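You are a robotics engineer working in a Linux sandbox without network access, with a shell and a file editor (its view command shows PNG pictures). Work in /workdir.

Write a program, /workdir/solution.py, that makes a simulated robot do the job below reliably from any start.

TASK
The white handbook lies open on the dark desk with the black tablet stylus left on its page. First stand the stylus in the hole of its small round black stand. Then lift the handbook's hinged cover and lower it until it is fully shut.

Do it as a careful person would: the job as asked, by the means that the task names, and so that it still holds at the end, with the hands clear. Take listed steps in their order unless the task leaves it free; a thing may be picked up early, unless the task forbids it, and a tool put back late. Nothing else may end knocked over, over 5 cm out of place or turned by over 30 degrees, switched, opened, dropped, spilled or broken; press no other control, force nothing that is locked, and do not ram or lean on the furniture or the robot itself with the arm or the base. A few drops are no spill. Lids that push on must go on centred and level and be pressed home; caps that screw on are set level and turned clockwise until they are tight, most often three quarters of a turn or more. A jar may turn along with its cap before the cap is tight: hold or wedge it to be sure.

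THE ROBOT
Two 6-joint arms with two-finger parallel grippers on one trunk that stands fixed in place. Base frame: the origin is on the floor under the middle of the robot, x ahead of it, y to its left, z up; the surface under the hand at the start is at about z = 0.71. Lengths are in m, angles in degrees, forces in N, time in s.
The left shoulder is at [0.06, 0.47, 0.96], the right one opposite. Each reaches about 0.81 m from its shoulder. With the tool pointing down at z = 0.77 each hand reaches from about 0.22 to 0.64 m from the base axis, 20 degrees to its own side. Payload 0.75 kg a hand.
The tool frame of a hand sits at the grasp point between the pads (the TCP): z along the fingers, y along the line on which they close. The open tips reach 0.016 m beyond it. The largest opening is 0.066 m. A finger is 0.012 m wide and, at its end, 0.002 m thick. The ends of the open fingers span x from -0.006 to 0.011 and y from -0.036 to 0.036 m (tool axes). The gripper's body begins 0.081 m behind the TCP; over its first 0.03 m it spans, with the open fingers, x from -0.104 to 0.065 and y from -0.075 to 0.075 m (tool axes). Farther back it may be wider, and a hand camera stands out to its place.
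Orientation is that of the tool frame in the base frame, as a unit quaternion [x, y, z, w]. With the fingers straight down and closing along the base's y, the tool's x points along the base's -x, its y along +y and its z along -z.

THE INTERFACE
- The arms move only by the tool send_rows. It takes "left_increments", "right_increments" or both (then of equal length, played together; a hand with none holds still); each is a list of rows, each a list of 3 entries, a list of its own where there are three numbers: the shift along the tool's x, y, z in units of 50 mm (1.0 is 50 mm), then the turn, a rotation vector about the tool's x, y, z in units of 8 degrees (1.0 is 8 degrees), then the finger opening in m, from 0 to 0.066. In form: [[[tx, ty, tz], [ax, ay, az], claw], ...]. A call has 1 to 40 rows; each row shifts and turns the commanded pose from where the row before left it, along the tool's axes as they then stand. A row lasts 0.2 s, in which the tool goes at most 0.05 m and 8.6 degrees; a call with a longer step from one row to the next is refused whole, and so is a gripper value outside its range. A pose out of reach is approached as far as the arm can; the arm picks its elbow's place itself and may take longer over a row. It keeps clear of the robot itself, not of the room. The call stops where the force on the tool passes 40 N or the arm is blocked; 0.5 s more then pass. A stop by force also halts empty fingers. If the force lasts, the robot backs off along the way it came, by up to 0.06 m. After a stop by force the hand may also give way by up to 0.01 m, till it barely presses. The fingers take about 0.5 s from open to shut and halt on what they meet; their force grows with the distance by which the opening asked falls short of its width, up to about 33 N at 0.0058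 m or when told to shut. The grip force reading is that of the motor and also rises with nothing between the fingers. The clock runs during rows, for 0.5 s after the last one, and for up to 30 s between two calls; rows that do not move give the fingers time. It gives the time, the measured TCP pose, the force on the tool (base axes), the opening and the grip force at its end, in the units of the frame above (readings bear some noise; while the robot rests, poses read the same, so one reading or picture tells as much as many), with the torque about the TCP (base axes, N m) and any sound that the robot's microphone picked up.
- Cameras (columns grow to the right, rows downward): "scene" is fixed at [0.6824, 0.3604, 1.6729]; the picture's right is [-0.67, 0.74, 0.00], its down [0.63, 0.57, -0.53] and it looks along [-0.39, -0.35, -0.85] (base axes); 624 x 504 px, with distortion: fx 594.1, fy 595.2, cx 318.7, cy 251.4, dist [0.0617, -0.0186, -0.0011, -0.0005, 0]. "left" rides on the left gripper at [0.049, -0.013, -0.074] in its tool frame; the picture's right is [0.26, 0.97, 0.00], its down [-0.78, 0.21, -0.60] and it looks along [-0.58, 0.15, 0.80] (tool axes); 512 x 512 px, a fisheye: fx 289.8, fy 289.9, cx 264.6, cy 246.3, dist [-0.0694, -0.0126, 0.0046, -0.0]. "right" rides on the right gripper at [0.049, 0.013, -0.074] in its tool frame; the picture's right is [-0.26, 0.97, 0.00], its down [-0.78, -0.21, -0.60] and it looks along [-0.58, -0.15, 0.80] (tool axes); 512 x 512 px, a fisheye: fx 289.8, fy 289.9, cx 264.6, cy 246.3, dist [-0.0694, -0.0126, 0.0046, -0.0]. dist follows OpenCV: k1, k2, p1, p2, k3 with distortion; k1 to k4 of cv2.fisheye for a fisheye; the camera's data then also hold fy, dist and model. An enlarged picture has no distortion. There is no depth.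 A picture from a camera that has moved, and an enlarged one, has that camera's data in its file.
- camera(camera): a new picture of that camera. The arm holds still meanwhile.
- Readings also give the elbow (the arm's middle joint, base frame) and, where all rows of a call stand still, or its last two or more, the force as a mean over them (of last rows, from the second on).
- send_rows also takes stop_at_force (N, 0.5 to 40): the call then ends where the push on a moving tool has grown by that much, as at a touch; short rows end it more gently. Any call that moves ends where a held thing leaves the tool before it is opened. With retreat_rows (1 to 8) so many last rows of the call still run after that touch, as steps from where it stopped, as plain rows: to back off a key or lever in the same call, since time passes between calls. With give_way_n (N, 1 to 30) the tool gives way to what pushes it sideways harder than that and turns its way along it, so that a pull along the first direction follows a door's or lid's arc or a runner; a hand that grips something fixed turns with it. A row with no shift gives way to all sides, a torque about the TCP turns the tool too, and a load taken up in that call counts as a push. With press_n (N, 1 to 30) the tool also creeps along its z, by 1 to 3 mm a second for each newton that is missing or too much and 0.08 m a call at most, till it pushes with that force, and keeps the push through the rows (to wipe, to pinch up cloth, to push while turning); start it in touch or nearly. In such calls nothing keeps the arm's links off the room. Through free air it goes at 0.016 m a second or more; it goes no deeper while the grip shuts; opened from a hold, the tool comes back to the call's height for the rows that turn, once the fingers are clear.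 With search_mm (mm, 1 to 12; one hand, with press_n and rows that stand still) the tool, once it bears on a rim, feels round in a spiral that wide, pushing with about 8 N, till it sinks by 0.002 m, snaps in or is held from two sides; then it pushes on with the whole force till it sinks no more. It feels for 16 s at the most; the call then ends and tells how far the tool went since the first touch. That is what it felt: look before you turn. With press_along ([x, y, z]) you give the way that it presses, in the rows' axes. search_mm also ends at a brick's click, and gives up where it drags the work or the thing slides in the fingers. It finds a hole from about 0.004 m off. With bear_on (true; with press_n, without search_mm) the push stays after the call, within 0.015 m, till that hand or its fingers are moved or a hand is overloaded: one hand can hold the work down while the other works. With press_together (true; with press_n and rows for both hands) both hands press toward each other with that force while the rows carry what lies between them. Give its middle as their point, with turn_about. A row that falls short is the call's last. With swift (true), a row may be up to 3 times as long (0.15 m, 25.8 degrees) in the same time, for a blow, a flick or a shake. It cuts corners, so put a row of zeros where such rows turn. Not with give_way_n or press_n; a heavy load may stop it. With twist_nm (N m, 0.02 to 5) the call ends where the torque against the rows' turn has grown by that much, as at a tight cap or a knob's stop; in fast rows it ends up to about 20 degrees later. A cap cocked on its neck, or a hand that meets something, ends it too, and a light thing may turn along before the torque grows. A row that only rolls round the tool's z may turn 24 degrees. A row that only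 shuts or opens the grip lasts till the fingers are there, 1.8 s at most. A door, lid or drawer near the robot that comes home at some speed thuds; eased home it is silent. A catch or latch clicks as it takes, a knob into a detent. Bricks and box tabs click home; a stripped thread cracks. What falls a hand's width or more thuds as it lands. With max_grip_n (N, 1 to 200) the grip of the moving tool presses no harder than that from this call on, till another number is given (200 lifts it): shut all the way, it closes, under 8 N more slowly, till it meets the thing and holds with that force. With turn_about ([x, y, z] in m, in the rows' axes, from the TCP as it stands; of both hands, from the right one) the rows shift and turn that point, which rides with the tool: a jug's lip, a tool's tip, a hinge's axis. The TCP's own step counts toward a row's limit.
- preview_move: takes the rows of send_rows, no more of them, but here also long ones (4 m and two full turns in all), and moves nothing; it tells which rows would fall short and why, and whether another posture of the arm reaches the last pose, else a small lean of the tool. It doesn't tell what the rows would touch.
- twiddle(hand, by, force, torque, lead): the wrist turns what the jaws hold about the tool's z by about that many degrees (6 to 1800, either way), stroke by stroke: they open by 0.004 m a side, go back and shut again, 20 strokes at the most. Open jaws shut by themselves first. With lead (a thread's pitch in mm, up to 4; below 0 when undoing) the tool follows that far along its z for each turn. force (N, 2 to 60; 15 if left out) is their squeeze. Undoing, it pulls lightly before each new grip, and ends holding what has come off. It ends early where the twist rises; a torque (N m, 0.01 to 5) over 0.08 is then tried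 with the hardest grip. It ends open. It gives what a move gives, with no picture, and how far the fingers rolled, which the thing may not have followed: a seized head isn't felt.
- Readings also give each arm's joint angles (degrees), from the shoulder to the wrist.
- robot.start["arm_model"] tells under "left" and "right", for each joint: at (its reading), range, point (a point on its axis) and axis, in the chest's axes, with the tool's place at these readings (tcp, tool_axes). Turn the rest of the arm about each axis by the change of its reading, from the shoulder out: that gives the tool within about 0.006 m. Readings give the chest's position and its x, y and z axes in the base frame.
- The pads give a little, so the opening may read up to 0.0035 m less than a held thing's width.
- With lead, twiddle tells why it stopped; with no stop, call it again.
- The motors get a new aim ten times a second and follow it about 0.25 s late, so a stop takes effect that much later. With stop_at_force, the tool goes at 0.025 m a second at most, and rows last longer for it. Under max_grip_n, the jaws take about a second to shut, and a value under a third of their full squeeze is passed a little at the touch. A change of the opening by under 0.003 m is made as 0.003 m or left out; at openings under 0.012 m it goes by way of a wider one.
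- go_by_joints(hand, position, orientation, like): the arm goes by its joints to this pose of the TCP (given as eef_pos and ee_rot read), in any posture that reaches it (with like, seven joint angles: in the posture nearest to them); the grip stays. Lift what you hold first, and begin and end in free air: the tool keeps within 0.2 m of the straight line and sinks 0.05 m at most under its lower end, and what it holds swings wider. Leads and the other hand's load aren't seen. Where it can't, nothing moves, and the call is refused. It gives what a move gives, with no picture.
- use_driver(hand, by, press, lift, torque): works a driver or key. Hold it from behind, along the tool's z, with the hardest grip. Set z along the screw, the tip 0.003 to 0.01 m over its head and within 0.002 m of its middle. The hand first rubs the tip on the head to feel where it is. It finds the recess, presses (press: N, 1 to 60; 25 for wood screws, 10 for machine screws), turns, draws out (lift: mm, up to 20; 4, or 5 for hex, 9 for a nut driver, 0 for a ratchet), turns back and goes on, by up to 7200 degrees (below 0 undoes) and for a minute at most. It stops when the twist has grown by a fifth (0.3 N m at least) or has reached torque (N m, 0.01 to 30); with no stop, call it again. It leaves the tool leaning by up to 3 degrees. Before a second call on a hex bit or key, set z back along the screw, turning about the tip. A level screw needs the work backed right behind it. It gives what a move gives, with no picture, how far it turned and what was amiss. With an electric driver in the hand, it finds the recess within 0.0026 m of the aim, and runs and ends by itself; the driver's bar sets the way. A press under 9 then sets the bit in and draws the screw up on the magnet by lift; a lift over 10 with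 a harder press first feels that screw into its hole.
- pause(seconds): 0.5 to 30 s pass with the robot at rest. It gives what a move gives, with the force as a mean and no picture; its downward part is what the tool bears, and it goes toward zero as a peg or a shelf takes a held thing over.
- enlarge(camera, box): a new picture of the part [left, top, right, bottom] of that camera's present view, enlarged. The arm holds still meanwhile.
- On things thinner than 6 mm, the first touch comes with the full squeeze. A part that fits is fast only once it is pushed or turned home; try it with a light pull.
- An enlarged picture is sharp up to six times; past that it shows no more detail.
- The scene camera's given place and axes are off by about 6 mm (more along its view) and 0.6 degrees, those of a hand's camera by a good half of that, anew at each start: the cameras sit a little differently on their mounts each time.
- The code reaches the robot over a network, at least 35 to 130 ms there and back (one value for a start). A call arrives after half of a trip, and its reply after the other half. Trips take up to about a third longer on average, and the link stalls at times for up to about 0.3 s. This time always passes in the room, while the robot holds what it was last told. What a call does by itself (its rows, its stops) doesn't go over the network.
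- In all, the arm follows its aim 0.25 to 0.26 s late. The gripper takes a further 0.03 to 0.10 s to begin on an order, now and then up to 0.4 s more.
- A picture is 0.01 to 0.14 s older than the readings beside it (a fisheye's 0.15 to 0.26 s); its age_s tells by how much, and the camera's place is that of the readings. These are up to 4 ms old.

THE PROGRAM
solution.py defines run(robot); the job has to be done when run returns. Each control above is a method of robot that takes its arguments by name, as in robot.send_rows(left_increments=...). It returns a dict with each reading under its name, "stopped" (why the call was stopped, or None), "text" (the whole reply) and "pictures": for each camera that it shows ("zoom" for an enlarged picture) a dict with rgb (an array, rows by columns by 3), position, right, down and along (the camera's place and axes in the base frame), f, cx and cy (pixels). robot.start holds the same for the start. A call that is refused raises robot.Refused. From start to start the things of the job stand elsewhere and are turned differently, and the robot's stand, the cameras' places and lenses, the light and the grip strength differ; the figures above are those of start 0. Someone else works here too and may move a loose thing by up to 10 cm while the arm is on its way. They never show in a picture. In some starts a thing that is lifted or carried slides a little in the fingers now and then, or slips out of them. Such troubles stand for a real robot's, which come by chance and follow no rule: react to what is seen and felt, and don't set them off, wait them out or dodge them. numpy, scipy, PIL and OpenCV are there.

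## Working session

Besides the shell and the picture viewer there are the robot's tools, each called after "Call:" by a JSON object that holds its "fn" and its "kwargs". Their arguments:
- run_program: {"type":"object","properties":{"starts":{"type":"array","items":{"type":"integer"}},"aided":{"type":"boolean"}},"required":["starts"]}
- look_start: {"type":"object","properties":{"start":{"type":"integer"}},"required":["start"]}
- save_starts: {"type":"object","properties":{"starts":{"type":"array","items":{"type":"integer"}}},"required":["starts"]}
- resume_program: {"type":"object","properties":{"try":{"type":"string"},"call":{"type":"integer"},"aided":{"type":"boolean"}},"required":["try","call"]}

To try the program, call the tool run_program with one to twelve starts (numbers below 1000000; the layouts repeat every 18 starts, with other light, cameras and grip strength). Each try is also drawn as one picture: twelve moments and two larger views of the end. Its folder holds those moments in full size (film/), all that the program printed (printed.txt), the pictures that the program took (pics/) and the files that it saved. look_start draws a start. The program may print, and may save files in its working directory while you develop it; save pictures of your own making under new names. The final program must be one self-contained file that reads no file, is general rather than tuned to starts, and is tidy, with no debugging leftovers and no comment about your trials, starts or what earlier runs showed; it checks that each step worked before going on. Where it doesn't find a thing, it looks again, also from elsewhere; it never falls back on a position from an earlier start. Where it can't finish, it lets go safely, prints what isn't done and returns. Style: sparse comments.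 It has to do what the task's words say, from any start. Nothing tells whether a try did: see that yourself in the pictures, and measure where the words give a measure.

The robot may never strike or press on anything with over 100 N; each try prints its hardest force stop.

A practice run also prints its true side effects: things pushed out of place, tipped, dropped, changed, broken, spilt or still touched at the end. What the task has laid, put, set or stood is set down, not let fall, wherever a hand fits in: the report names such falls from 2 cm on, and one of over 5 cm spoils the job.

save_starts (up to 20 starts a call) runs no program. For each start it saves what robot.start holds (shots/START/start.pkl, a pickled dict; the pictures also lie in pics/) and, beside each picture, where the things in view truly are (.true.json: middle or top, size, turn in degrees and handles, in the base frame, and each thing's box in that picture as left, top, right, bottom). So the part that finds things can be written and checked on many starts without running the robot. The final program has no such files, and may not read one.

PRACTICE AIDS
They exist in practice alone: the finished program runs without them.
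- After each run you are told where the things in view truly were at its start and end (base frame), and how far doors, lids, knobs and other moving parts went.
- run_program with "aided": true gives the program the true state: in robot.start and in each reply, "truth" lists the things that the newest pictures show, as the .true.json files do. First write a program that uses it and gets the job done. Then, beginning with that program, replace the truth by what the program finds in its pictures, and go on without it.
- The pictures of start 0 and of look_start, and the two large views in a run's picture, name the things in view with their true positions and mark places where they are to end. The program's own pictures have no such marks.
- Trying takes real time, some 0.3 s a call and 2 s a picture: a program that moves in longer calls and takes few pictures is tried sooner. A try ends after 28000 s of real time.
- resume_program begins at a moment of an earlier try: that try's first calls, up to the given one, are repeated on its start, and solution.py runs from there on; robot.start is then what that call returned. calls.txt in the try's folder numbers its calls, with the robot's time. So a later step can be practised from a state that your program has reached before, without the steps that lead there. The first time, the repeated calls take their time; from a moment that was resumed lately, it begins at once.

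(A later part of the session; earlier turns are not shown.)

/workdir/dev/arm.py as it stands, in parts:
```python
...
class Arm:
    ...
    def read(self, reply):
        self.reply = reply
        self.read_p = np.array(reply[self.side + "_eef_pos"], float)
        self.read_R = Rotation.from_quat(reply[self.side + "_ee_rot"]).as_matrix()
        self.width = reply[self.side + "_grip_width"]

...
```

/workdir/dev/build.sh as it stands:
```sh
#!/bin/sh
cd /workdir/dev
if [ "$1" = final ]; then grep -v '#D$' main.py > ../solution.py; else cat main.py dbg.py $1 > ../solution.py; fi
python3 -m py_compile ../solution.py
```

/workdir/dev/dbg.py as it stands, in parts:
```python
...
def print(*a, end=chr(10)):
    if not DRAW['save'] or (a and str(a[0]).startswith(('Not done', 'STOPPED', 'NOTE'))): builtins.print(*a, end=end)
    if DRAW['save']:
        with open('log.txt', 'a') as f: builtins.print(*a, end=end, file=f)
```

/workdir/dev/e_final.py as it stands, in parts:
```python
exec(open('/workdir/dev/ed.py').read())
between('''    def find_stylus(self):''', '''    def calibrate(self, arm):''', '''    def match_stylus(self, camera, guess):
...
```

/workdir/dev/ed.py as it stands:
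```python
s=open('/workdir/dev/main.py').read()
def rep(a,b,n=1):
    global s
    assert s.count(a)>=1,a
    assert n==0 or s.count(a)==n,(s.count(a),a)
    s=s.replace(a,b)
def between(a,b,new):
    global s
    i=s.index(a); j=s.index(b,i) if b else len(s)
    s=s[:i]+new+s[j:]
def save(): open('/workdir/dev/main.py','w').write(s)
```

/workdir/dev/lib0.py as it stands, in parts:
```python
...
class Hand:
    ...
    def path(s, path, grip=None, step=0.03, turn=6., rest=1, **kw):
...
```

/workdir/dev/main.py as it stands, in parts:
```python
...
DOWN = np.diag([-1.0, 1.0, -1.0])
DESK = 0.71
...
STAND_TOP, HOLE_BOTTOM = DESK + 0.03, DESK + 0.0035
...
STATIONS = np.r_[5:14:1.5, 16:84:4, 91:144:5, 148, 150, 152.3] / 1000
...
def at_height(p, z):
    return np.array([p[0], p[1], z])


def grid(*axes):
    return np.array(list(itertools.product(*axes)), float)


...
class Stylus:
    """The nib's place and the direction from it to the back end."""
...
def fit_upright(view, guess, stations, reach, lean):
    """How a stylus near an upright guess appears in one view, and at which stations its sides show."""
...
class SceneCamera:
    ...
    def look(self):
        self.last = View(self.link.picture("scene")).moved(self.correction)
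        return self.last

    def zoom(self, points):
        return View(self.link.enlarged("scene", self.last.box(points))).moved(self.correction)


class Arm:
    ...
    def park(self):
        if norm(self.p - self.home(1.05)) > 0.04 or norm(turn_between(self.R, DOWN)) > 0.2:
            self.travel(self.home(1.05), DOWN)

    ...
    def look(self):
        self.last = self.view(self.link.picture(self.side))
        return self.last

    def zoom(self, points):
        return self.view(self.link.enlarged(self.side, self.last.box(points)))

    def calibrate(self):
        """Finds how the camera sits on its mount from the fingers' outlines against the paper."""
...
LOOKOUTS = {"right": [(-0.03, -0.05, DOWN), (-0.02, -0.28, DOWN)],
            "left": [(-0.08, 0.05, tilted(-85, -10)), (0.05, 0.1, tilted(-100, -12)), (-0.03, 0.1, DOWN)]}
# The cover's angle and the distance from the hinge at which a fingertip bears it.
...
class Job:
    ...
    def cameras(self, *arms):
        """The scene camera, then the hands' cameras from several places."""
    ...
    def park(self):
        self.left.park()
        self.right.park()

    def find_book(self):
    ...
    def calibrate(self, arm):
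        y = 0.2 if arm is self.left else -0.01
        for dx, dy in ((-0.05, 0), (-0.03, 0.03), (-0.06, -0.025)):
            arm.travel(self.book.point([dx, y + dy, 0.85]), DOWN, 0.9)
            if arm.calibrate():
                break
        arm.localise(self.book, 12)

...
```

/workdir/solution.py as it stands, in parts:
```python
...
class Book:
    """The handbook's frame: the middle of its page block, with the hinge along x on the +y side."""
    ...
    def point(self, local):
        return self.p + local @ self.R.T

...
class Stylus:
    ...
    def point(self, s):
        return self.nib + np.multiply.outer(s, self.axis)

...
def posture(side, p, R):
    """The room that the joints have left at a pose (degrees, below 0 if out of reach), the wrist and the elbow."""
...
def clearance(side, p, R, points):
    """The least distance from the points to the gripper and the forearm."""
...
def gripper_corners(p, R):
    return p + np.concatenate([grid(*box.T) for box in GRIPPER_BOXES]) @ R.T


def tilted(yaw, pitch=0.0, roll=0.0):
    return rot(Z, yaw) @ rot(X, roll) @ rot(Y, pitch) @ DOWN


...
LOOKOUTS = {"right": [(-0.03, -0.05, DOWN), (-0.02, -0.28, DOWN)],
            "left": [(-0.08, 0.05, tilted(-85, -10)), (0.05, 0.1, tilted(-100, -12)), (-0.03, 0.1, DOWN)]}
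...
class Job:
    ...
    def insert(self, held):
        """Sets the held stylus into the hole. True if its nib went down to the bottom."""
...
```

Call:
{"fn": "run_program", "kwargs": {"starts": [115,121,122,123,124,125], "aided": false}}

```text
start 115: the program ran to its end; ended at 255 s after 195 calls; force stops 0; side effects: none; picture: runs/028_start115/film.png
truly, at the start (base frame, m): stylus middle [0.294, -0.038, 0.73], turned -90.0 degrees; pen stand middle [0.241, -0.258, 0.723], turned 82.0 degrees; handbook cover middle [0.34, 0.219, 0.744], turned to 170.0 degrees (shut 0.0, open 170.0); handbook middle [0.34, 0.0, 0.717], turned -90.0 degrees; low d piano key middle [0.525, -0.145, 0.734], turned to -0.0 degrees (shut 0.0, open 4.0); low c piano key middle [0.526, -0.122, 0.734], turned to -0.0 degrees (shut 0.0, open 4.0); low e piano key middle [0.533, -0.167, 0.734], turned to -0.0 degrees (shut 0.0, open 4.0); low f piano key middle [0.535, -0.185, 0.734], turned to -0.0 degrees (shut 0.0, open 4.0); low g piano key middle [0.534, -0.208, 0.734], turned to -0.0 degrees (shut 0.0, open 4.0); low c sharp piano key middle [0.548, -0.131, 0.739], turned to -0.0 degrees (shut 0.0, open 4.0); low d sharp piano key middle [0.551, -0.152, 0.739], turned to -0.0 degrees (shut 0.0, open 4.0); low a piano key middle [0.537, -0.23, 0.734], turned to -0.0 degrees (shut 0.0, open 4.0); low f sharp piano key middle [0.557, -0.194, 0.739], turned to -0.0 degrees (shut 0.0, open 4.0); low g sharp piano key middle [0.56, -0.215, 0.739], turned to -0.0 degrees (shut 0.0, open 4.0); low b piano key middle [0.545, -0.252, 0.734], turned to -0.0 degrees (shut 0.0, open 4.0); low a sharp piano key middle [0.563, -0.237, 0.739], turned to -0.0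 degrees (shut 0.0, open 4.0)
truly, at the end (base frame, m): stylus middle [0.239, -0.252, 0.79], turned -149.0 degrees; pen stand middle [0.241, -0.257, 0.723], turned 82.0 degrees; handbook cover middle [0.34, -0.001, 0.725], turned to -0.0 degrees (shut 0.0, open 170.0); felt cleaning block middle [0.51, 0.2, 0.726], turned -78.0 degrees; test button middle [0.532, 0.335, 0.746], slid to -0.0 (shut 0.0, open 0.002); low g piano key middle [0.534, -0.208, 0.734], turned to -0.0 degrees (shut 0.0, open 4.0); low a piano key middle [0.537, -0.23, 0.734], turned to -0.0 degrees (shut 0.0, open 4.0); low f piano key middle [0.535, -0.185, 0.734], turned to -0.0 degrees (shut 0.0, open 4.0); low b piano key middle [0.545, -0.252, 0.734], turned to -0.0 degrees (shut 0.0, open 4.0); low e piano key middle [0.533, -0.167, 0.734], turned to -0.0 degrees (shut 0.0, open 4.0); low d piano key middle [0.525, -0.145, 0.734], turned to -0.0 degrees (shut 0.0, open 4.0); high c piano key middle [0.548, -0.27, 0.734], turned to -0.0 degrees (shut 0.0, open 4.0); high d piano key middle [0.546, -0.293, 0.734], turned to -0.0 degrees (shut 0.0, open 4.0); low g sharp piano key middle [0.56, -0.215, 0.739], turned to -0.0 degrees (shut 0.0, open 4.0); cord tester middle [0.55, 0.335, 0.726], turned -90.0 degrees; low f sharp piano key middle [0.557, -0.194, 0.739], turned to -0.0 degrees (shut 0.0, open 4.0)
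truly, parts that move: handbook cover turns from 0 (shut) to 170 (open) degrees: 170 at the start, -0 to 170 on the way, -0 at the end; low d piano key turns from 0 (shut) to 4 (open) degrees: -0 at the start, -0 to -0 on the way, -0 at the end; low c piano key turns from 0 (shut) to 4 (open) degrees: -0 at the start, -0 to -0 on the way, -0 at the end; low e piano key turns from 0 (shut) to 4 (open) degrees: -0 at the start, -0 to -0 on the way, -0 at the end; low f piano key turns from 0 (shut) to 4 (open) degrees: -0 at the start, -0 to -0 on the way, -0 at the end; low g piano key turns from 0 (shut) to 4 (open) degrees: -0 at the start, -0 to -0 on the way, -0 at the end; low c sharp piano key turns from 0 (shut) to 4 (open) degrees: -0 at the start, -0 to -0 on the way, -0 at the end; low d sharp piano key turns from 0 (shut) to 4 (open) degrees: -0 at the start, -0 to -0 on the way, -0 at the end
NOTE 208.3 heard thud

start 121: the program ran to its end; ended at 264 s after 200 calls; force stops 0; side effects: none; picture: runs/028_start121/film.png
truly, at the start (base frame, m): stylus middle [0.344, 0.012, 0.73], turned -90.0 degrees; pen stand middle [0.293, -0.149, 0.723], turned -121.0 degrees; handbook cover middle [0.39, 0.269, 0.744], turned to 170.0 degrees (shut 0.0, open 170.0); handbook middle [0.39, 0.05, 0.717], turned -90.0 degrees; felt cleaning block middle [0.56, 0.25, 0.726], turned -78.0 degrees; low c piano key middle [0.576, -0.072, 0.734], turned to -0.0 degrees (shut 0.0, open 4.0); low d piano key middle [0.575, -0.095, 0.734], turned to -0.0 degrees (shut 0.0, open 4.0); low e piano key middle [0.583, -0.117, 0.734], turned to -0.0 degrees (shut 0.0, open 4.0); low c sharp piano key middle [0.598, -0.081, 0.739], turned to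 -0.0 degrees (shut 0.0, open 4.0); low f piano key middle [0.585, -0.135, 0.734], turned to -0.0 degrees (shut 0.0, open 4.0); low d sharp piano key middle [0.601, -0.102, 0.739], turned to -0.0 degrees (shut 0.0, open 4.0); low g piano key middle [0.584, -0.158, 0.734], turned to -0.0 degrees (shut 0.0, open 4.0)
truly, at the end (base frame, m): stylus middle [0.296, -0.145, 0.79], turned -168.0 degrees; pen stand middle [0.29, -0.145, 0.723], turned -122.0 degrees; handbook cover middle [0.39, 0.049, 0.725], turned to -0.0 degrees (shut 0.0, open 170.0); felt cleaning block middle [0.56, 0.25, 0.726], turned -78.0 degrees; handbook middle [0.39, 0.05, 0.717], turned -90.0 degrees; test button middle [0.582, 0.385, 0.746], slid to -0.0 (shut 0.0, open 0.002); low a piano key middle [0.587, -0.18, 0.734], turned to -0.0 degrees (shut 0.0, open 4.0); low g piano key middle [0.584, -0.158, 0.734], turned to -0.0 degrees (shut 0.0, open 4.0); low b piano key middle [0.595, -0.202, 0.734], turned to -0.0 degrees (shut 0.0, open 4.0); high d piano key middle [0.596, -0.243, 0.734], turned to -0.0 degrees (shut 0.0, open 4.0); high c piano key middle [0.598, -0.22, 0.734], turned to -0.0 degrees (shut 0.0, open 4.0); low f piano key middle [0.585, -0.135, 0.734], turned to -0.0 degrees (shut 0.0, open 4.0); high e piano key middle [0.604, -0.265, 0.734], turned to -0.0 degrees (shut 0.0, open 4.0); low e piano key middle [0.583, -0.117, 0.734], turned to -0.0 degrees (shut 0.0, open 4.0); low a sharp piano key middle [0.613, -0.187, 0.739], turned to -0.0 degrees (shut 0.0, open 4.0); low d piano key middle [0.575, -0.095, 0.734], turned to -0.0 degrees (shut 0.0, open 4.0)
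truly, parts that move: handbook cover turns from 0 (shut) to 170 (open) degrees: 170 at the start, -0 to 170 on the way, -0 at the end; low c piano key turns from 0 (shut) to 4 (open) degrees: -0 at the start, -0 to -0 on the way, -0 at the end; low d piano key turns from 0 (shut) to 4 (open) degrees: -0 at the start, -0 to -0 on the way, -0 at the end; low e piano key turns from 0 (shut) to 4 (open) degrees: -0 at the start, -0 to -0 on the way, -0 at the end; low c sharp piano key turns from 0 (shut) to 4 (open) degrees: -0 at the start, -0 to -0 on the way, -0 at the end; low f piano key turns from 0 (shut) to 4 (open) degrees: -0 at the start, -0 to -0 on the way, -0 at the end; low d sharp piano key turns from 0 (shut) to 4 (open) degrees: -0 at the start, -0 to -0 on the way, -0 at the end; low g piano key turns from 0 (shut) to 4 (open) degrees: -0 at the start, -0 to -0 on the way, -0 at the end

start 122: the program ran to its end; ended at 249 s after 187 calls; force stops 0; side effects: none; picture: runs/028_start122/film.png
truly, at the start (base frame, m): stylus middle [0.344, -0.038, 0.73], turned -90.0 degrees; pen stand middle [0.387, -0.25, 0.723], turned -37.0 degrees; handbook cover middle [0.39, 0.219, 0.744], turned to 170.0 degrees (shut 0.0, open 170.0); handbook middle [0.39, 0.0, 0.717], turned -90.0 degrees; low d piano key middle [0.575, -0.145, 0.734], turned to -0.0 degrees (shut 0.0, open 4.0); low c piano key middle [0.576, -0.122, 0.734], turned to -0.0 degrees (shut 0.0, open 4.0); felt cleaning block middle [0.56, 0.2, 0.726], turned -78.0 degrees; low e piano key middle [0.583, -0.167, 0.734], turned to -0.0 degrees (shut 0.0, open 4.0); low f piano key middle [0.585, -0.185, 0.734], turned to -0.0 degrees (shut 0.0, open 4.0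); low g piano key middle [0.584, -0.208, 0.734], turned to -0.0 degrees (shut 0.0, open 4.0); low c sharp piano key middle [0.598, -0.131, 0.739], turned to -0.0 degrees (shut 0.0, open 4.0); low d sharp piano key middle [0.601, -0.152, 0.739], turned to -0.0 degrees (shut 0.0, open 4.0); low a piano key middle [0.587, -0.23, 0.734], turned to -0.0 degrees (shut 0.0, open 4.0); low f sharp piano key middle [0.607, -0.194, 0.739], turned to -0.0 degrees (shut 0.0, open 4.0); low g sharp piano key middle [0.61, -0.215, 0.739], turned to -0.0 degrees (shut 0.0, open 4.0); low b piano key middle [0.595, -0.252, 0.734], turned to -0.0 degrees (shut 0.0, open 4.0)
truly, at the end (base frame, m): stylus middle [0.398, -0.252, 0.79], turned -179.0 degrees; pen stand middle [0.391, -0.249, 0.723], turned -35.0 degrees; handbook cover middle [0.39, -0.001, 0.725], turned to -0.0 degrees (shut 0.0, open 170.0); felt cleaning block middle [0.56, 0.2, 0.726], turned -78.0 degrees; test button middle [0.582, 0.335, 0.746], slid to -0.0 (shut 0.0, open 0.002); low g piano key middle [0.584, -0.208, 0.734], turned to -0.0 degrees (shut 0.0, open 4.0); low a piano key middle [0.587, -0.23, 0.734], turned to -0.0 degrees (shut 0.0, open 4.0); handbook middle [0.39, 0.0, 0.717], turned -90.0 degrees; low f piano key middle [0.585, -0.185, 0.734], turned to -0.0 degrees (shut 0.0, open 4.0); low b piano key middle [0.595, -0.252, 0.734], turned to -0.0 degrees (shut 0.0, open 4.0); low e piano key middle [0.583, -0.167, 0.734], turned to -0.0 degrees (shut 0.0, open 4.0); low d piano key middle [0.575, -0.145, 0.734], turned to -0.0 degrees (shut 0.0, open 4.0); high c piano key middle [0.598, -0.27, 0.734], turned to -0.0 degrees (shut 0.0, open 4.0); high d piano key middle [0.596, -0.293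, 0.734], turned to -0.0 degrees (shut 0.0, open 4.0); low g sharp piano key middle [0.61, -0.215, 0.739], turned to -0.0 degrees (shut 0.0, open 4.0); low f sharp piano key middle [0.607, -0.194, 0.739], turned to -0.0 degrees (shut 0.0, open 4.0)
truly, parts that move: handbook cover turns from 0 (shut) to 170 (open) degrees: 170 at the start, -0 to 170 on the way, -0 at the end; low d piano key turns from 0 (shut) to 4 (open) degrees: -0 at the start, -0 to -0 on the way, -0 at the end; low c piano key turns from 0 (shut) to 4 (open) degrees: -0 at the start, -0 to -0 on the way, -0 at the end; low e piano key turns from 0 (shut) to 4 (open) degrees: -0 at the start, -0 to -0 on the way, -0 at the end; low f piano key turns from 0 (shut) to 4 (open) degrees: -0 at the start, -0 to -0 on the way, -0 at the end; low g piano key turns from 0 (shut) to 4 (open) degrees: -0 at the start, -0 to -0 on the way, -0 at the end; low c sharp piano key turns from 0 (shut) to 4 (open) degrees: -0 at the start, -0 to -0 on the way, -0 at the end; low d sharp piano key turns from 0 (shut) to 4 (open) degrees: -0 at the start, -0 to -0 on the way, -0 at the end
NOTE 204.0 heard thud

start 123: the program ran to its end; ended at 246 s after 189 calls; force stops 0; side effects: none; picture: runs/028_start123/film.png
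truly, at the start (base frame, m): stylus middle [0.294, -0.087, 0.73], turned -90.0 degrees; pen stand middle [0.389, -0.239, 0.723], turned -158.0 degrees; handbook cover middle [0.34, 0.169, 0.744], turned to 170.0 degrees (shut 0.0, open 170.0); handbook middle [0.34, -0.05, 0.717], turned -90.0 degrees; felt cleaning block middle [0.51, 0.15, 0.726], turned -78.0 degrees; low c piano key middle [0.526, -0.172, 0.734], turned to -0.0 degrees (shut 0.0, open 4.0); low d piano key middle [0.525, -0.195, 0.734], turned to -0.0 degrees (shut 0.0, open 4.0); low e piano key middle [0.533, -0.217, 0.734], turned to -0.0 degrees (shut 0.0, open 4.0); low c sharp piano key middle [0.548, -0.181, 0.739], turned to -0.0 degrees (shut 0.0, open 4.0); low d sharp piano key middle [0.551, -0.202, 0.739], turned to -0.0 degrees (shut 0.0, open 4.0); low f piano key middle [0.535, -0.235, 0.734], turned to -0.0 degrees (shut 0.0, open 4.0); low g piano key middle [0.534, -0.258, 0.734], turned to -0.0 degrees (shut 0.0, open 4.0); low f sharp piano key middle [0.557, -0.244, 0.739], turned to -0.0 degrees (shut 0.0, open 4.0); test button middle [0.532, 0.285, 0.746], slid to -0.0 (shut 0.0, open 0.002); low a piano key middle [0.537, -0.28, 0.734], turned to -0.0 degrees (shut 0.0, open 4.0); low g sharp piano key middle [0.56, -0.265, 0.739], turned to -0.0 degrees (shut 0.0, open 4.0)
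truly, at the end (base frame, m): stylus middle [0.391, -0.243, 0.79], turned -176.0 degrees; pen stand middle [0.388, -0.238, 0.723], turned -158.0 degrees; handbook cover middle [0.34, -0.051, 0.725], turned to -0.0 degrees (shut 0.0, open 170.0); test button middle [0.532, 0.285, 0.746], slid to -0.0 (shut 0.0, open 0.002); felt cleaning block middle [0.51, 0.15, 0.726], turned -78.0 degrees; low d piano key middle [0.525, -0.195, 0.734], turned to -0.0 degrees (shut 0.0, open 4.0); low g piano key middle [0.534, -0.258, 0.734], turned to -0.0 degrees (shut 0.0, open 4.0); low e piano key middle [0.533, -0.217, 0.734], turned to -0.0 degrees (shut 0.0, open 4.0); low f piano key middle [0.535, -0.235, 0.734], turned to -0.0 degrees (shut 0.0, open 4.0); cord tester middle [0.55, 0.285, 0.726], turned -90.0 degrees; low a piano key middle [0.537, -0.28, 0.734], turned to -0.0 degrees (shut 0.0, open 4.0); low c piano key middle [0.526, -0.172, 0.734], turned to -0.0 degrees (shut 0.0, open 4.0); handbook middle [0.34, -0.05, 0.717], turned -90.0 degrees; low d sharp piano key middle [0.551, -0.202, 0.739], turned to -0.0 degrees (shut 0.0, open 4.0); low f sharp piano key middle [0.557, -0.244, 0.739], turned to -0.0 degrees (shut 0.0, open 4.0); low b piano key middle [0.545, -0.301, 0.734], turned to -0.0 degrees (shut 0.0, open 4.0)
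truly, parts that move: handbook cover turns from 0 (shut) to 170 (open) degrees: 170 at the start, -0 to 170 on the way, -0 at the end; low c piano key turns from 0 (shut) to 4 (open) degrees: -0 at the start, -0 to -0 on the way, -0 at the end; low d piano key turns from 0 (shut) to 4 (open) degrees: -0 at the start, -0 to -0 on the way, -0 at the end; low e piano key turns from 0 (shut) to 4 (open) degrees: -0 at the start, -0 to -0 on the way, -0 at the end; low c sharp piano key turns from 0 (shut) to 4 (open) degrees: -0 at the start, -0 to -0 on the way, -0 at the end; low d sharp piano key turns from 0 (shut) to 4 (open) degrees: -0 at the start, -0 to -0 on the way, -0 at the end; low f piano key turns from 0 (shut) to 4 (open) degrees: -0 at the start, -0 to -0 on the way, -0 at the end; low g piano key turns from 0 (shut) to 4 (open) degrees: -0 at the start, -0 to -0 on the way, -0 at the end
NOTE 204.3 heard thud

start 124: the program ran to its end; ended at 256 s after 197 calls; force stops 0; side effects: none; picture: runs/028_start124/film.png
truly, at the start (base frame, m): stylus middle [0.344, -0.038, 0.73], turned -90.0 degrees; pen stand middle [0.431, -0.332, 0.723], turned -155.0 degrees; handbook cover middle [0.39, 0.219, 0.744], turned to 170.0 degrees (shut 0.0, open 170.0); handbook middle [0.39, 0.0, 0.717], turned -90.0 degrees; low d piano key middle [0.575, -0.145, 0.734], turned to -0.0 degrees (shut 0.0, open 4.0); low c piano key middle [0.576, -0.122, 0.734], turned to -0.0 degrees (shut 0.0, open 4.0); low e piano key middle [0.583, -0.167, 0.734], turned to -0.0 degrees (shut 0.0, open 4.0); low f piano key middle [0.585, -0.185, 0.734], turned to -0.0 degrees (shut 0.0, open 4.0); low c sharp piano key middle [0.598, -0.131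, 0.739], turned to -0.0 degrees (shut 0.0, open 4.0); low g piano key middle [0.584, -0.208, 0.734], turned to -0.0 degrees (shut 0.0, open 4.0); low d sharp piano key middle [0.601, -0.152, 0.739], turned to -0.0 degrees (shut 0.0, open 4.0); felt cleaning block middle [0.56, 0.2, 0.726], turned -78.0 degrees; low a piano key middle [0.587, -0.23, 0.734], turned to -0.0 degrees (shut 0.0, open 4.0); low f sharp piano key middle [0.607, -0.194, 0.739], turned to -0.0 degrees (shut 0.0, open 4.0); low g sharp piano key middle [0.61, -0.215, 0.739], turned to -0.0 degrees (shut 0.0, open 4.0); low b piano key middle [0.595, -0.252, 0.734], turned to -0.0 degrees (shut 0.0, open 4.0)
truly, at the end (base frame, m): stylus middle [0.437, -0.327, 0.79], turned -172.0 degrees; pen stand middle [0.432, -0.33, 0.723], turned -153.0 degrees; handbook cover middle [0.39, -0.002, 0.725], turned to -0.0 degrees (shut 0.0, open 170.0); felt cleaning block middle [0.56, 0.2, 0.726], turned -78.0 degrees; test button middle [0.582, 0.335, 0.746], slid to -0.0 (shut 0.0, open 0.002); low a piano key middle [0.587, -0.23, 0.734], turned to -0.0 degrees (shut 0.0, open 4.0); low g piano key middle [0.584, -0.208, 0.734], turned to -0.0 degrees (shut 0.0, open 4.0); low b piano key middle [0.595, -0.252, 0.734], turned to -0.0 degrees (shut 0.0, open 4.0); low f piano key middle [0.585, -0.185, 0.734], turned to -0.0 degrees (shut 0.0, open 4.0); high c piano key middle [0.598, -0.27, 0.734], turned to -0.0 degrees (shut 0.0, open 4.0); low e piano key middle [0.583, -0.167, 0.734], turned to -0.0 degrees (shut 0.0, open 4.0); high d piano key middle [0.596, -0.293, 0.734], turned to -0.0 degrees (shut 0.0, open 4.0); handbook middle [0.39, -0.001, 0.717], turned -90.0 degrees; low d piano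 key middle [0.575, -0.145, 0.734], turned to -0.0 degrees (shut 0.0, open 4.0); low g sharp piano key middle [0.61, -0.215, 0.739], turned to -0.0 degrees (shut 0.0, open 4.0); low a sharp piano key middle [0.613, -0.237, 0.739], turned to -0.0 degrees (shut 0.0, open 4.0)
truly, parts that move: handbook cover turns from 0 (shut) to 170 (open) degrees: 170 at the start, -0 to 170 on the way, -0 at the end; low d piano key turns from 0 (shut) to 4 (open) degrees: -0 at the start, -0 to -0 on the way, -0 at the end; low c piano key turns from 0 (shut) to 4 (open) degrees: -0 at the start, -0 to -0 on the way, -0 at the end; low e piano key turns from 0 (shut) to 4 (open) degrees: -0 at the start, -0 to -0 on the way, -0 at the end; low f piano key turns from 0 (shut) to 4 (open) degrees: -0 at the start, -0 to -0 on the way, -0 at the end; low c sharp piano key turns from 0 (shut) to 4 (open) degrees: -0 at the start, -0 to -0 on the way, -0 at the end; low g piano key turns from 0 (shut) to 4 (open) degrees: -0 at the start, -0 to -0 on the way, -0 at the end; low d sharp piano key turns from 0 (shut) to 4 (open) degrees: -0 at the start, -0 to -0 on the way, -0 at the end
NOTE 201.0 heard thud

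start 125: the program ran to its end; ended at 257 s after 190 calls; force stops 0; side effects: none; picture: runs/028_start125/film.png
truly, at the start (base frame, m): stylus middle [0.344, 0.013, 0.73], turned -90.0 degrees; pen stand middle [0.381, -0.272, 0.723], turned 160.0 degrees; handbook cover middle [0.39, 0.269, 0.744], turned to 170.0 degrees (shut 0.0, open 170.0); handbook middle [0.39, 0.05, 0.717], turned -90.0 degrees; low d piano key middle [0.575, -0.095, 0.734], turned to -0.0 degrees (shut 0.0, open 4.0); low c piano key middle [0.576, -0.072, 0.734], turned to -0.0 degrees (shut 0.0, open 4.0); low e piano key middle [0.583, -0.117, 0.734], turned to -0.0 degrees (shut 0.0, open 4.0); low f piano key middle [0.585, -0.135, 0.734], turned to -0.0 degrees (shut 0.0, open 4.0); low g piano key middle [0.584, -0.158, 0.734], turned to -0.0 degrees (shut 0.0, open 4.0); low c sharp piano key middle [0.598, -0.081, 0.739], turned to -0.0 degrees (shut 0.0, open 4.0); low d sharp piano key middle [0.601, -0.102, 0.739], turned to -0.0 degrees (shut 0.0, open 4.0); low a piano key middle [0.587, -0.18, 0.734], turned to -0.0 degrees (shut 0.0, open 4.0); low f sharp piano key middle [0.607, -0.144, 0.739], turned to -0.0 degrees (shut 0.0, open 4.0); low b piano key middle [0.595, -0.201, 0.734], turned to -0.0 degrees (shut 0.0, open 4.0); low g sharp piano key middle [0.61, -0.165, 0.739], turned to -0.0 degrees (shut 0.0, open 4.0); low a sharp piano key middle [0.614, -0.186, 0.739], turned to -0.0 degrees (shut 0.0, open 4.0)
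truly, at the end (base frame, m): stylus middle [0.383, -0.276, 0.79], turned -170.0 degrees; pen stand middle [0.383, -0.272, 0.723], turned 160.0 degrees; handbook cover middle [0.39, 0.049, 0.725], turned to -0.0 degrees (shut 0.0, open 170.0); handbook middle [0.39, 0.05, 0.717], turned -90.0 degrees; felt cleaning block middle [0.56, 0.25, 0.726], turned -78.0 degrees; test button middle [0.582, 0.385, 0.746], slid to -0.0 (shut 0.0, open 0.002); low a piano key middle [0.587, -0.18, 0.734], turned to -0.0 degrees (shut 0.0, open 4.0); high d piano key middle [0.596, -0.243, 0.734], turned to -0.0 degrees (shut 0.0, open 4.0); low g piano key middle [0.584, -0.158, 0.734], turned to -0.0 degrees (shut 0.0, open 4.0); low b piano key middle [0.595, -0.201, 0.734], turned to -0.0 degrees (shut 0.0, open 4.0); high c piano key middle [0.598, -0.22, 0.734], turned to -0.0 degrees (shut 0.0, open 4.0); high e piano key middle [0.604, -0.265, 0.734], turned to -0.0 degrees (shut 0.0, open 4.0); low f piano key middle [0.585, -0.135, 0.734], turned to -0.0 degrees (shut 0.0, open 4.0); high f piano key middle [0.607, -0.283, 0.734], turned to -0.0 degrees (shut 0.0, open 4.0); low e piano key middle [0.583, -0.117, 0.734], turned to -0.0 degrees (shut 0.0, open 4.0); high g piano key middle [0.606, -0.307, 0.734], turned to -0.0 degrees (shut 0.0, open 4.0)
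truly, parts that move: handbook cover turns from 0 (shut) to 170 (open) degrees: 170 at the start, -0 to 170 on the way, -0 at the end; low d piano key turns from 0 (shut) to 4 (open) degrees: -0 at the start, -0 to -0 on the way, -0 at the end; low c piano key turns from 0 (shut) to 4 (open) degrees: -0 at the start, -0 to -0 on the way, -0 at the end; low e piano key turns from 0 (shut) to 4 (open) degrees: -0 at the start, -0 to -0 on the way, -0 at the end; low f piano key turns from 0 (shut) to 4 (open) degrees: -0 at the start, -0 to -0 on the way, -0 at the end; low g piano key turns from 0 (shut) to 4 (open) degrees: -0 at the start, -0 to -0 on the way, -0 at the end; low c sharp piano key turns from 0 (shut) to 4 (open) degrees: -0 at the start, -0 to -0 on the way, -0 at the end; low d sharp piano key turns from 0 (shut) to 4 (open) degrees: -0 at the start, -0 to -0 on the way, -0 at the end
NOTE 207.9 heard thud
```

```bash
cd /workdir/runs && for d in 028_start*; do echo $d $(grep -a -E "^pressed|^lower 0.4|^cover" $d/log.txt | tail -4 | tr '\n' '|'); done; python3 - <<'EOF'
import glob,re
for d in sorted(glob.glob('/workdir/runs/02[568]_start*')):
    t=open(d+'/log.txt',errors='ignore').read()
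    print(d[-12:], 'picks',t.count('gripped'),'grasps',len(re.findall(r'^grasp',t,re.M)),'aims',len(re.findall(r'^aim',t,re.M)),'sunk',re.findall(r'^sunk (\[.*?\])',t,re.M),'BAD',t.count('BAD'),'touched',t.count('touched'),'stop',t.count('STOPPED'))
EOF
```

```text
028_start115 lower 0.4 [-1.7 -0.4 -0.6] t=206.9 |lower 0.4 [-0.5 0.2 -0.5] t=218.7 |pressed [1.2 0.8 0.6] t=232.8 |cover -0.01 1.0 [ 9. 10. 10.] 0.55 t=241.7 |
028_start121 lower 0.4 [0.4 0.8 0.4] t=220.5 |lower 0.4 [-0.8 -0.5 -1.6] t=225.7 |pressed [1. 0.7 1.4] t=241.1 |cover 0.03 1.0 [10. 10. 10.] 0.62 t=251.4 |
028_start122 lower 0.4 [ 0. -1.3 0.4] t=201.5 |lower 0.4 [0.5 0.3 1.3] t=214.9 |pressed [0.9 1.8 2.4] t=227.1 |cover 0.07 1.0 [ 8.8 10. 10. ] 0.57 t=236.4 |
028_start123 lower 0.4 [-0.4 -0.5 -0.1] t=202.9 |lower 0.4 [0.8 0.6 1.6] t=209.5 |pressed [1.7 2. 1.7] t=223.8 |cover -0.05 1.0 [ 8.4 10. 10. ] 0.55 t=232.3 |
028_start124 lower 0.4 [ 0.5 -1.6 0.4] t=199.6 |lower 0.4 [0. 1.2 0.4] t=220.1 |pressed [1.2 0.8 2.5] t=235.4 |cover 0.01 1.0 [ 8.1 10. 10. ] 0.58 t=244.3 |
028_start125 lower 0.4 [ 0.2 -0.7 0.9] t=205.3 |lower 0.4 [-0.5 1. -0.1] t=220.5 |pressed [-0.5 0.6 1.7] t=236.2 |cover 0.04 1.0 [ 9.3 10. 10. ] 0.59 t=245.2 |
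025_start100 picks 1 grasps 1 aims 2 sunk ['[1.1 0.8 0.3]'] BAD 0 touched 0 stop 0
025_start101 picks 1 grasps 1 aims 2 sunk ['[ 1.9  1.  -0.3]'] BAD 0 touched 0 stop 0
025_start102 picks 1 grasps 1 aims 2 sunk ['[ 2.9  0.4 -0.8]'] BAD 0 touched 0 stop 0
025_start103 picks 1 grasps 2 aims 2 sunk ['[ 1.8  1.4 -0.8]'] BAD 0 touched 1 stop 0
025_start104 picks 1 grasps 1 aims 2 sunk ['[0.6 1.7 0. ]'] BAD 0 touched 0 stop 0
025_start105 picks 1 grasps 2 aims 2 sunk ['[2.1 1.3 0.7]'] BAD 0 touched 0 stop 0
025_start106 picks 1 grasps 1 aims 2 sunk ['[2.  0.8 0.2]'] BAD 0 touched 0 stop 0
025_start107 picks 1 grasps 2 aims 2 sunk ['[ 1.8  1.4 -0.5]'] BAD 0 touched 0 stop 0
025_start108 picks 1 grasps 2 aims 2 sunk ['[ 2.   1.4 -0.6]'] BAD 0 touched 0 stop 0
026_start109 picks 1 grasps 1 aims 2 sunk ['[1.3 1.9 0.3]'] BAD 0 touched 0 stop 0
026_start110 picks 1 grasps 1 aims 2 sunk ['[1.7 1.1 0.5]'] BAD 0 touched 0 stop 0
026_start111 picks 1 grasps 1 aims 2 sunk ['[2.2 1.6 0.8]'] BAD 0 touched 0 stop 0
026_start112 picks 1 grasps 1 aims 2 sunk ['[1.1 1.2 1. ]'] BAD 0 touched 0 stop 0
026_start113 picks 1 grasps 1 aims 2 sunk ['[ 1.1  1.4 -1.2]'] BAD 1 touched 0 stop 0
026_start114 picks 1 grasps 1 aims 2 sunk ['[2.5 1.1 0.2]'] BAD 0 touched 0 stop 0
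026_start115 picks 1 grasps 1 aims 2 sunk ['[ 1.   2.1 -0.6]'] BAD 0 touched 0 stop 0
026_start116 picks 1 grasps 1 aims 2 sunk ['[0.9 1.1 1.7]'] BAD 0 touched 0 stop 0
026_start117 picks 1 grasps 1 aims 2 sunk ['[ 1.   1.3 -2.6]'] BAD 0 touched 0 stop 0
026_start118 picks 1 grasps 1 aims 2 sunk ['[ 2.4  1.9 -0.4]'] BAD 0 touched 0 stop 0
026_start119 picks 1 grasps 2 aims 2 sunk ['[ 2.2  1.9 -0.7]'] BAD 0 touched 0 stop 0
026_start120 picks 1 grasps 1 aims 2 sunk ['[ 0.6  0.5 -1.2]'] BAD 0 touched 0 stop 0
028_start115 picks 1 grasps 1 aims 2 sunk ['[ 0.5  1.8 -0.6]'] BAD 0 touched 0 stop 0
028_start121 picks 1 grasps 1 aims 2 sunk ['[ 0.9  2.5 -2.9]'] BAD 0 touched 0 stop 0
028_start122 picks 1 grasps 1 aims 2 sunk ['[ 5.1  1.2 -0. ]'] BAD 0 touched 0 stop 0
028_start123 picks 1 grasps 2 aims 2 sunk ['[1.2 2.3 0.9]'] BAD 0 touched 0 stop 0
028_start124 picks 1 grasps 1 aims 2 sunk ['[1.8 1.1 2.6]'] BAD 0 touched 0 stop 0
028_start125 picks 1 grasps 1 aims 2 sunk ['[ 2.5  1.1 -0.2]'] BAD 0 touched 0 stop 0
```

```bash
cd /workdir/runs && python3 - <<'EOF'
import glob,re
import numpy as np
rows=[]
for d in sorted(glob.glob('/workdir/runs/02[2568]_start*')):
    t=open(d+'/log.txt',errors='ignore').read()
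    after=t.split('released')[-1]
    first=after.split('lift 171')[0]
    up=[float(x) for x in re.findall(r'upright \[.*?\] ([\d.]+)',first)]
    last=[float(x) for x in re.findall(r'upright \[.*?\] ([\d.]+)',after.split('lower 0.4')[-1])]
    still=re.findall(r'still there ([\d.-]+)',t)
    paper=[float(x) for x in re.findall(r'on paper \[.*?\] -?\d+ ([\d.]+)',t)]
    cov=re.findall(r'^cover (\S+) (\S+) \[(.*?)\] (\S+)',t,re.M)[-1]
    sight=[max(map(float,x.split(','))) for x in re.findall(r'sight .*? \[([\d., ]+)\] p',t)]
    print(d[-12:],up,last,still,'paper',max(paper),'sight',min(sight[-3:]),'cov',cov[1],min(map(float,cov[2].split())),cov[3])
EOF
```

```text
Traceback (most recent call last):
  File "<stdin>", line 14, in <module>
ValueError: max() iterable argument is empty
```

```bash
cd /workdir/runs && python3 - <<'EOF'
import glob,re
import numpy as np
rows=[]
for d in sorted(glob.glob('/workdir/runs/02[568]_start*')):
    t=open(d+'/log.txt',errors='ignore').read()
    after=t.split('released')[-1]
    first=after.split('lift 171')[0]
    up=[float(x) for x in re.findall(r'upright \[.*?\] ([\d.]+)',first)]
    last=[float(x) for x in re.findall(r'upright \[.*?\] ([\d.]+)',after.split('lower 0.4')[-1])]
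    still=re.findall(r'still there ([\d.-]+)',t)
    paper=[float(x) for x in re.findall(r'on paper \[.*?\] -?\d+ ([\d.]+)',t)]
    cov=re.findall(r'^cover (\S+) (\S+) \[(.*?)\] (\S+)',t,re.M)[-1]
    sight=[max(map(float,x.split(','))) for x in re.findall(r'sight .*? \[([\d., ]+)\] p',t)]
    print(d[-8:],up,last,still,'paper',max(paper),'sight',sight,'cov',cov[1],min(map(float,cov[2].split())),cov[3])
EOF
```

```text
start100 [0.81, 0.67] [0.78, 0.65] ['1.34', '1.27'] paper 0.82 sight [0.69, 0.68, 0.55] cov 1.0 7.3 0.56
start101 [0.57, 0.72] [0.67, 0.69] ['1.45'] paper 0.77 sight [0.72, 0.77, 0.69] cov 1.0 7.9 0.55
start102 [0.83, 0.59] [0.83, 0.69] ['1.54'] paper 0.8 sight [0.7, 0.8, 0.66] cov 1.0 8.1 0.56
start103 [0.61, 0.76] [0.63, 0.83] ['1.59'] paper 0.82 sight [0.15, 0.76, 0.65, 0.58] cov 1.0 5.8 0.57
start104 [0.44, 0.54, 0.76] [0.48, 0.67] ['1.52'] paper 0.81 sight [0.78, 0.76, 0.73] cov 1.0 7.2 0.58
start105 [0.69, 0.8] [0.74, 0.81] ['1.55'] paper 0.78 sight [0.12, 0.82, 0.73, 0.65] cov 1.0 8.5 0.57
start106 [0.76, 0.65] [0.81, 0.78] ['1.45'] paper 0.85 sight [0.77, 0.76, 0.61] cov 1.0 8.5 0.57
start107 [0.52, 0.74] [0.48, 0.72] ['1.49'] paper 0.85 sight [0.11, 0.76, 0.66, 0.54] cov 1.0 5.2 0.55
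start108 [0.22, 0.69, 0.57] [0.2, 0.61, 0.56] ['1.43'] paper 0.78 sight [0.14, 0.8, 0.69, 0.77] cov 1.0 6.5 0.56
start109 [0.74, 0.89] [0.74, 0.83] ['1.39', '1.7'] paper 0.82 sight [0.78, 0.76, 0.68] cov 1.0 8.3 0.52
start110 [0.19, 0.61, 0.37, 0.67] [0.19, 0.56, 0.41, 0.67] ['1.56'] paper 0.76 sight [0.81, 0.76, 0.68] cov 1.0 8.0 0.55
start111 [0.59, 0.72] [0.72, 0.7] ['1.39', '1.87'] paper 0.84 sight [0.66, 0.59, 0.54] cov 1.0 7.4 0.56
start112 [0.7, 0.65] [0.72, 0.74] ['1.46'] paper 0.82 sight [0.81, 0.74, 0.68] cov 1.0 9.4 0.58
start113 [0.61, 0.81] [0.57, 0.69] ['1.37', '1.81'] paper 0.84 sight [0.73, 0.84, 0.68] cov 1.0 8.8 0.56
start114 [0.72, 0.7] [0.7, 0.8] ['1.56'] paper 0.82 sight [0.7, 0.76, 0.7] cov 1.0 8.0 0.58
start115 [0.59, 0.74] [0.61, 0.76] ['1.88'] paper 0.85 sight [0.69, 0.72, 0.65] cov 1.0 9.2 0.58
start116 [0.69, 0.78] [0.7, 0.72] ['1.61'] paper 0.82 sight [0.88, 0.81, 0.72] cov 1.0 8.6 0.54
start117 [0.33, 0.7, 0.63] [0.26, 0.63, 0.76] ['1.63'] paper 0.74 sight [0.64, 0.73, 0.62] cov 1.0 9.6 0.59
start118 [0.56, 0.76] [0.63, 0.69] ['1.45'] paper 0.78 sight [0.7, 0.61, 0.51] cov 1.0 5.8 0.55
start119 [0.78, 0.7] [0.81, 0.57] ['1.7'] paper 0.84 sight [0.14, 0.84, 0.82, 0.68] cov 1.0 7.8 0.58
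start120 [0.78, 0.48] [0.72, 0.48] ['1.53'] paper 0.82 sight [0.7, 0.82, 0.69] cov 1.0 8.7 0.58
start115 [0.5, 0.8] [0.5, 0.76] ['1.87'] paper 0.8 sight [0.69, 0.65, 0.65] cov 1.0 9.0 0.55
start121 [0.72, 0.8] [0.76, 0.83] ['1.54'] paper 0.77 sight [0.74, 0.78, 0.73] cov 1.0 10.0 0.62
start122 [0.65, 0.57] [0.67, 0.7] ['1.62'] paper 0.89 sight [0.7, 0.74, 0.68] cov 1.0 8.8 0.57
start123 [0.74, 0.7] [0.7, 0.76] ['1.49'] paper 0.8 sight [0.11, 0.64, 0.59, 0.5] cov 1.0 8.4 0.55
start124 [0.85, 0.56] [0.89, 0.74] ['2.2'] paper 0.85 sight [0.73, 0.72, 0.65] cov 1.0 8.1 0.58
start125 [0.74, 0.83] [0.78, 0.74] ['1.54'] paper 0.76 sight [0.74, 0.77, 0.72] cov 1.0 9.3 0.59
```

```bash
cd /workdir/runs && for s in 026_start110 026_start117 025_start108; do grep -a -A9 "^released" $s/log.txt | grep -a upright | cut -c1-80; echo; done; cat ../dev/mont.py | head -20
```

```text
[32]   upright [ -8.9  -4.9 -17.4] 0.19 0 0
[34]   upright [  4.6   2.4 -18.1] 0.61 5 0
[36]   upright [ 2.5  0.  19.4] 0.37 4 1
[38]   upright [  3.4   1.9 -15. ] 0.67 6 0

[32]   upright [ 9.7 23.1  4.4] 0.33 7 3
[34]   upright [-1.1 -0.4  3.9] 0.7 6 2
[36]   upright [-1.4 -0.2  2.1] 0.63 5 4

[45]   upright [ 0.3 -0.2 18.2] 0.22 5 0
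[47]   upright [3.2 0.1 5.4] 0.69 9 6
[49]   upright [ 3.7 -0.3 15. ] 0.57 6 0

import sys,cv2,numpy as np,os
out=sys.argv[1]; cols=int(sys.argv[2]); H=int(sys.argv[3]); fs=sys.argv[4:]
ims=[]
for f in fs:
    im=cv2.imread(f); s=H/max(im.shape[:2]); im=cv2.resize(im,None,fx=s,fy=s,interpolation=cv2.INTER_AREA if s<1 else cv2.INTER_CUBIC)
    g=float(os.environ.get('G',1))
    if g!=1: im=(255*(im/255.)**g).astype(np.uint8)
    c=np.zeros((H,H,3),np.uint8); c[:im.shape[0],:im.shape[1]]=im[:H,:H]
    p=f.split('/'); cv2.putText(c,(p[-3] if len(p)>2 else '')+' '+p[-1][:-4],(3,12),0,0.4,(0,255,0),1); ims.append(c)
while len(ims)%cols: ims.append(np.zeros((H,H,3),np.uint8))
cv2.imwrite(out,np.vstack([np.hstack(ims[i:i+cols]) for i in range(0,len(ims),cols)]))
```

```bash
cd /workdir/runs && python3 ../dev/mont.py ../dev/m.png 3 400 026_start110/fit032.jpg 026_start110/fit034.jpg 026_start110/fit036.jpg 026_start110/fit038.jpg 026_start117/fit032.jpg 025_start108/fit045.jpg
```

```text
(no output)
```

View /workdir/dev/m.png

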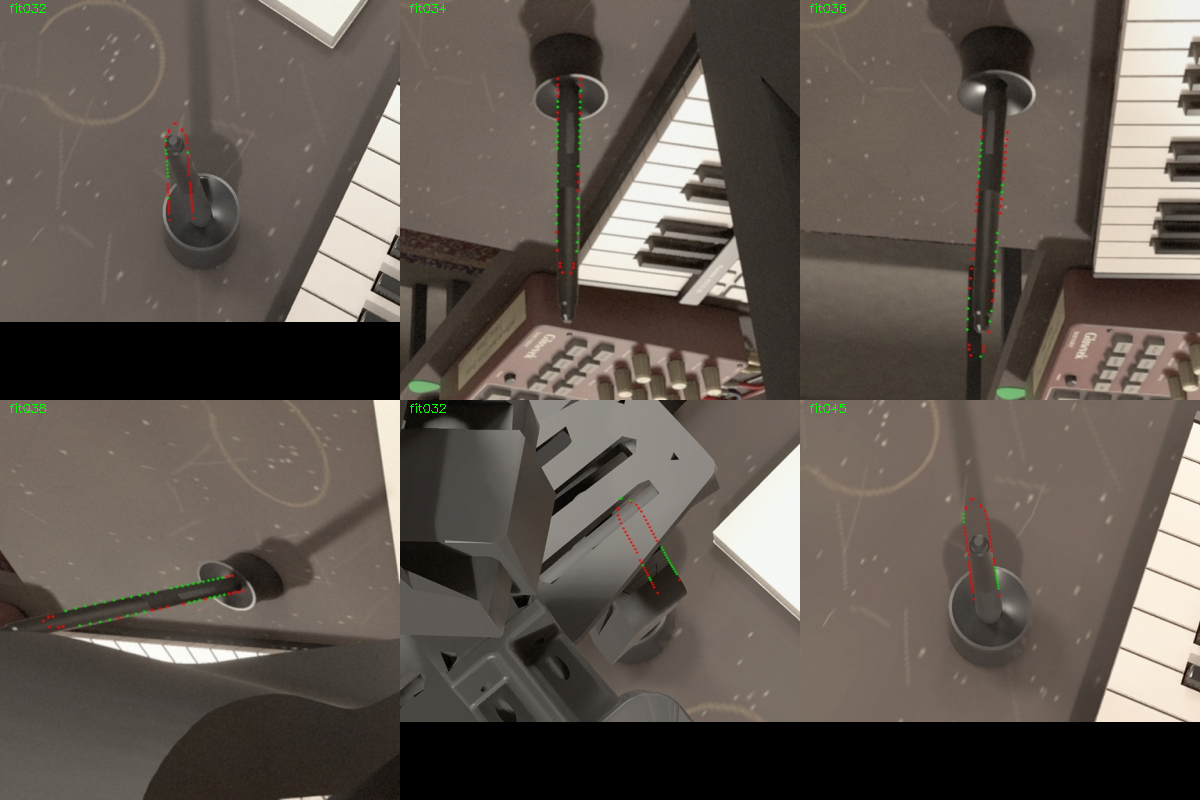

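```bash
cd /workdir/dev && python3 - <<'EOF'
import sys; sys.path.insert(0,'/workdir')
import numpy as np
import solution as S
other=S.gripper_corners(np.array([0.33,-0.25,1.05]),S.DOWN)
for x,y,R in S.LOOKOUTS['left']+[(0.01,0.02,S.tilted(-95,-8)),(-0.09,0.14,S.tilted(-80,-15)),(-0.02,0.0,S.tilted(-90,-8))]:
    out=[]
    for bx,by in [(0.34,0.05),(0.34,0),(0.34,-0.05),(0.39,0),(0.39,0.05),(0.44,0.05),(0.44,0)]:
        p=S.Book(bx,by,0).point([x,y,1.0])
        out.append((round(S.posture('left',p,R)[0]),round(S.clearance('left',p,R,other),2),round(S.clearance('left',p,R,S.PLATFORM),2)))
    print(x,y,out)
EOF
```

```text
-0.08 0.05 [(55, 0.19, 0.15), (52, 0.14, 0.15), (41, 0.09, 0.15), (50, 0.14, 0.17), (53, 0.19, 0.17), (50, 0.19, 0.2), (36, 0.14, 0.2)]
0.05 0.1 [(49, 0.25, 0.22), (46, 0.2, 0.22), (23, 0.15, 0.22), (22, 0.2, 0.26), (42, 0.25, 0.26), (16, 0.27, 0.31), (-3, 0.22, 0.27)]
-0.03 0.1 [(45, 0.25, 0.19), (41, 0.2, 0.19), (33, 0.15, 0.19), (38, 0.2, 0.22), (42, 0.25, 0.22), (38, 0.25, 0.26), (20, 0.2, 0.26)]
0.01 0.02 [(43, 0.16, 0.19), (18, 0.11, 0.19), (-7, 0.06, 0.2), (-1, 0.11, 0.23), (23, 0.16, 0.23), (1, 0.17, 0.27), (-7, 0.12, 0.25)]
-0.09 0.14 [(58, 0.29, 0.15), (58, 0.25, 0.15), (59, 0.2, 0.15), (60, 0.24, 0.16), (59, 0.29, 0.16), (60, 0.29, 0.19), (59, 0.24, 0.19)]
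-0.02 0.0 [(45, 0.14, 0.18), (19, 0.09, 0.18), (-7, 0.04, 0.18), (1, 0.09, 0.21), (27, 0.14, 0.21), (6, 0.14, 0.25), (-7, 0.09, 0.24)]
```

```bash
cd /workdir/dev && python3 - <<'EOF'
exec(open('/workdir/dev/ed.py').read())
rep('''(0.05, 0.1, tilted(-100, -12)), (-0.03, 0.1, DOWN)]}''', '''(0.05, 0.1, tilted(-100, -12)), (-0.03, 0.1, DOWN),
                     (-0.09, 0.14, tilted(-80, -15)), (-0.02, 0.03, tilted(-90, -8))]}''')
save()
EOF
cat > r_look.py <<'EOF'

def run(robot):
    job = Job(robot)
    job.park()
    job.find_book()
    job.calibrate(job.left)
    job.left.park()
    job.stand = np.array([0.491, -0.245, DESK])
    upright = Stylus(at_height(job.stand, HOLE_BOTTOM), Z)
    for camera in job.cameras(job.left):
        camera.look()
        view = camera.zoom(job.stand + grid(*[[-0.035, 0.035]] * 2, [0, 0.175]))
        builtins.print('look', round(fit_upright(view, upright, STATIONS[STATIONS > 0.03], 0.018, 9)[1].mean(), 2))
EOF
sh build.sh r_look.py; grep -a -E "^released|^cover" ../runs/026_start110/log.txt | head -3; awk '$2>100 && $2<135' ../runs/026_start110/calls.txt | tr '\n' ';' | cut -c1-900
```

```text
released t=96.4 
cover 1.0 0.26 [10. 10. 10.] 0.0 t=129.6 
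cover 0.08 0.45 [10. 10. 10.] 0.01 t=184.4 
82 101.4 s send_rows;83 104.6 s send_rows;84 109.9 s send_rows;85 110.0 s camera;86 110.1 s enlarge;87 116.4 s send_rows;88 116.5 s camera;89 116.7 s camera;90 116.8 s enlarge;91 119.2 s send_rows;92 119.3 s camera;93 119.4 s camera;94 119.6 s enlarge;95 126.7 s send_rows;96 126.8 s camera;97 127.0 s camera;98 127.1 s enlarge;99 129.6 s send_rows;100 129.7 s camera;101 129.9 s camera;102 133.2 s send_rows;103 134.8 s send_rows;104 134.9 s camera;
```

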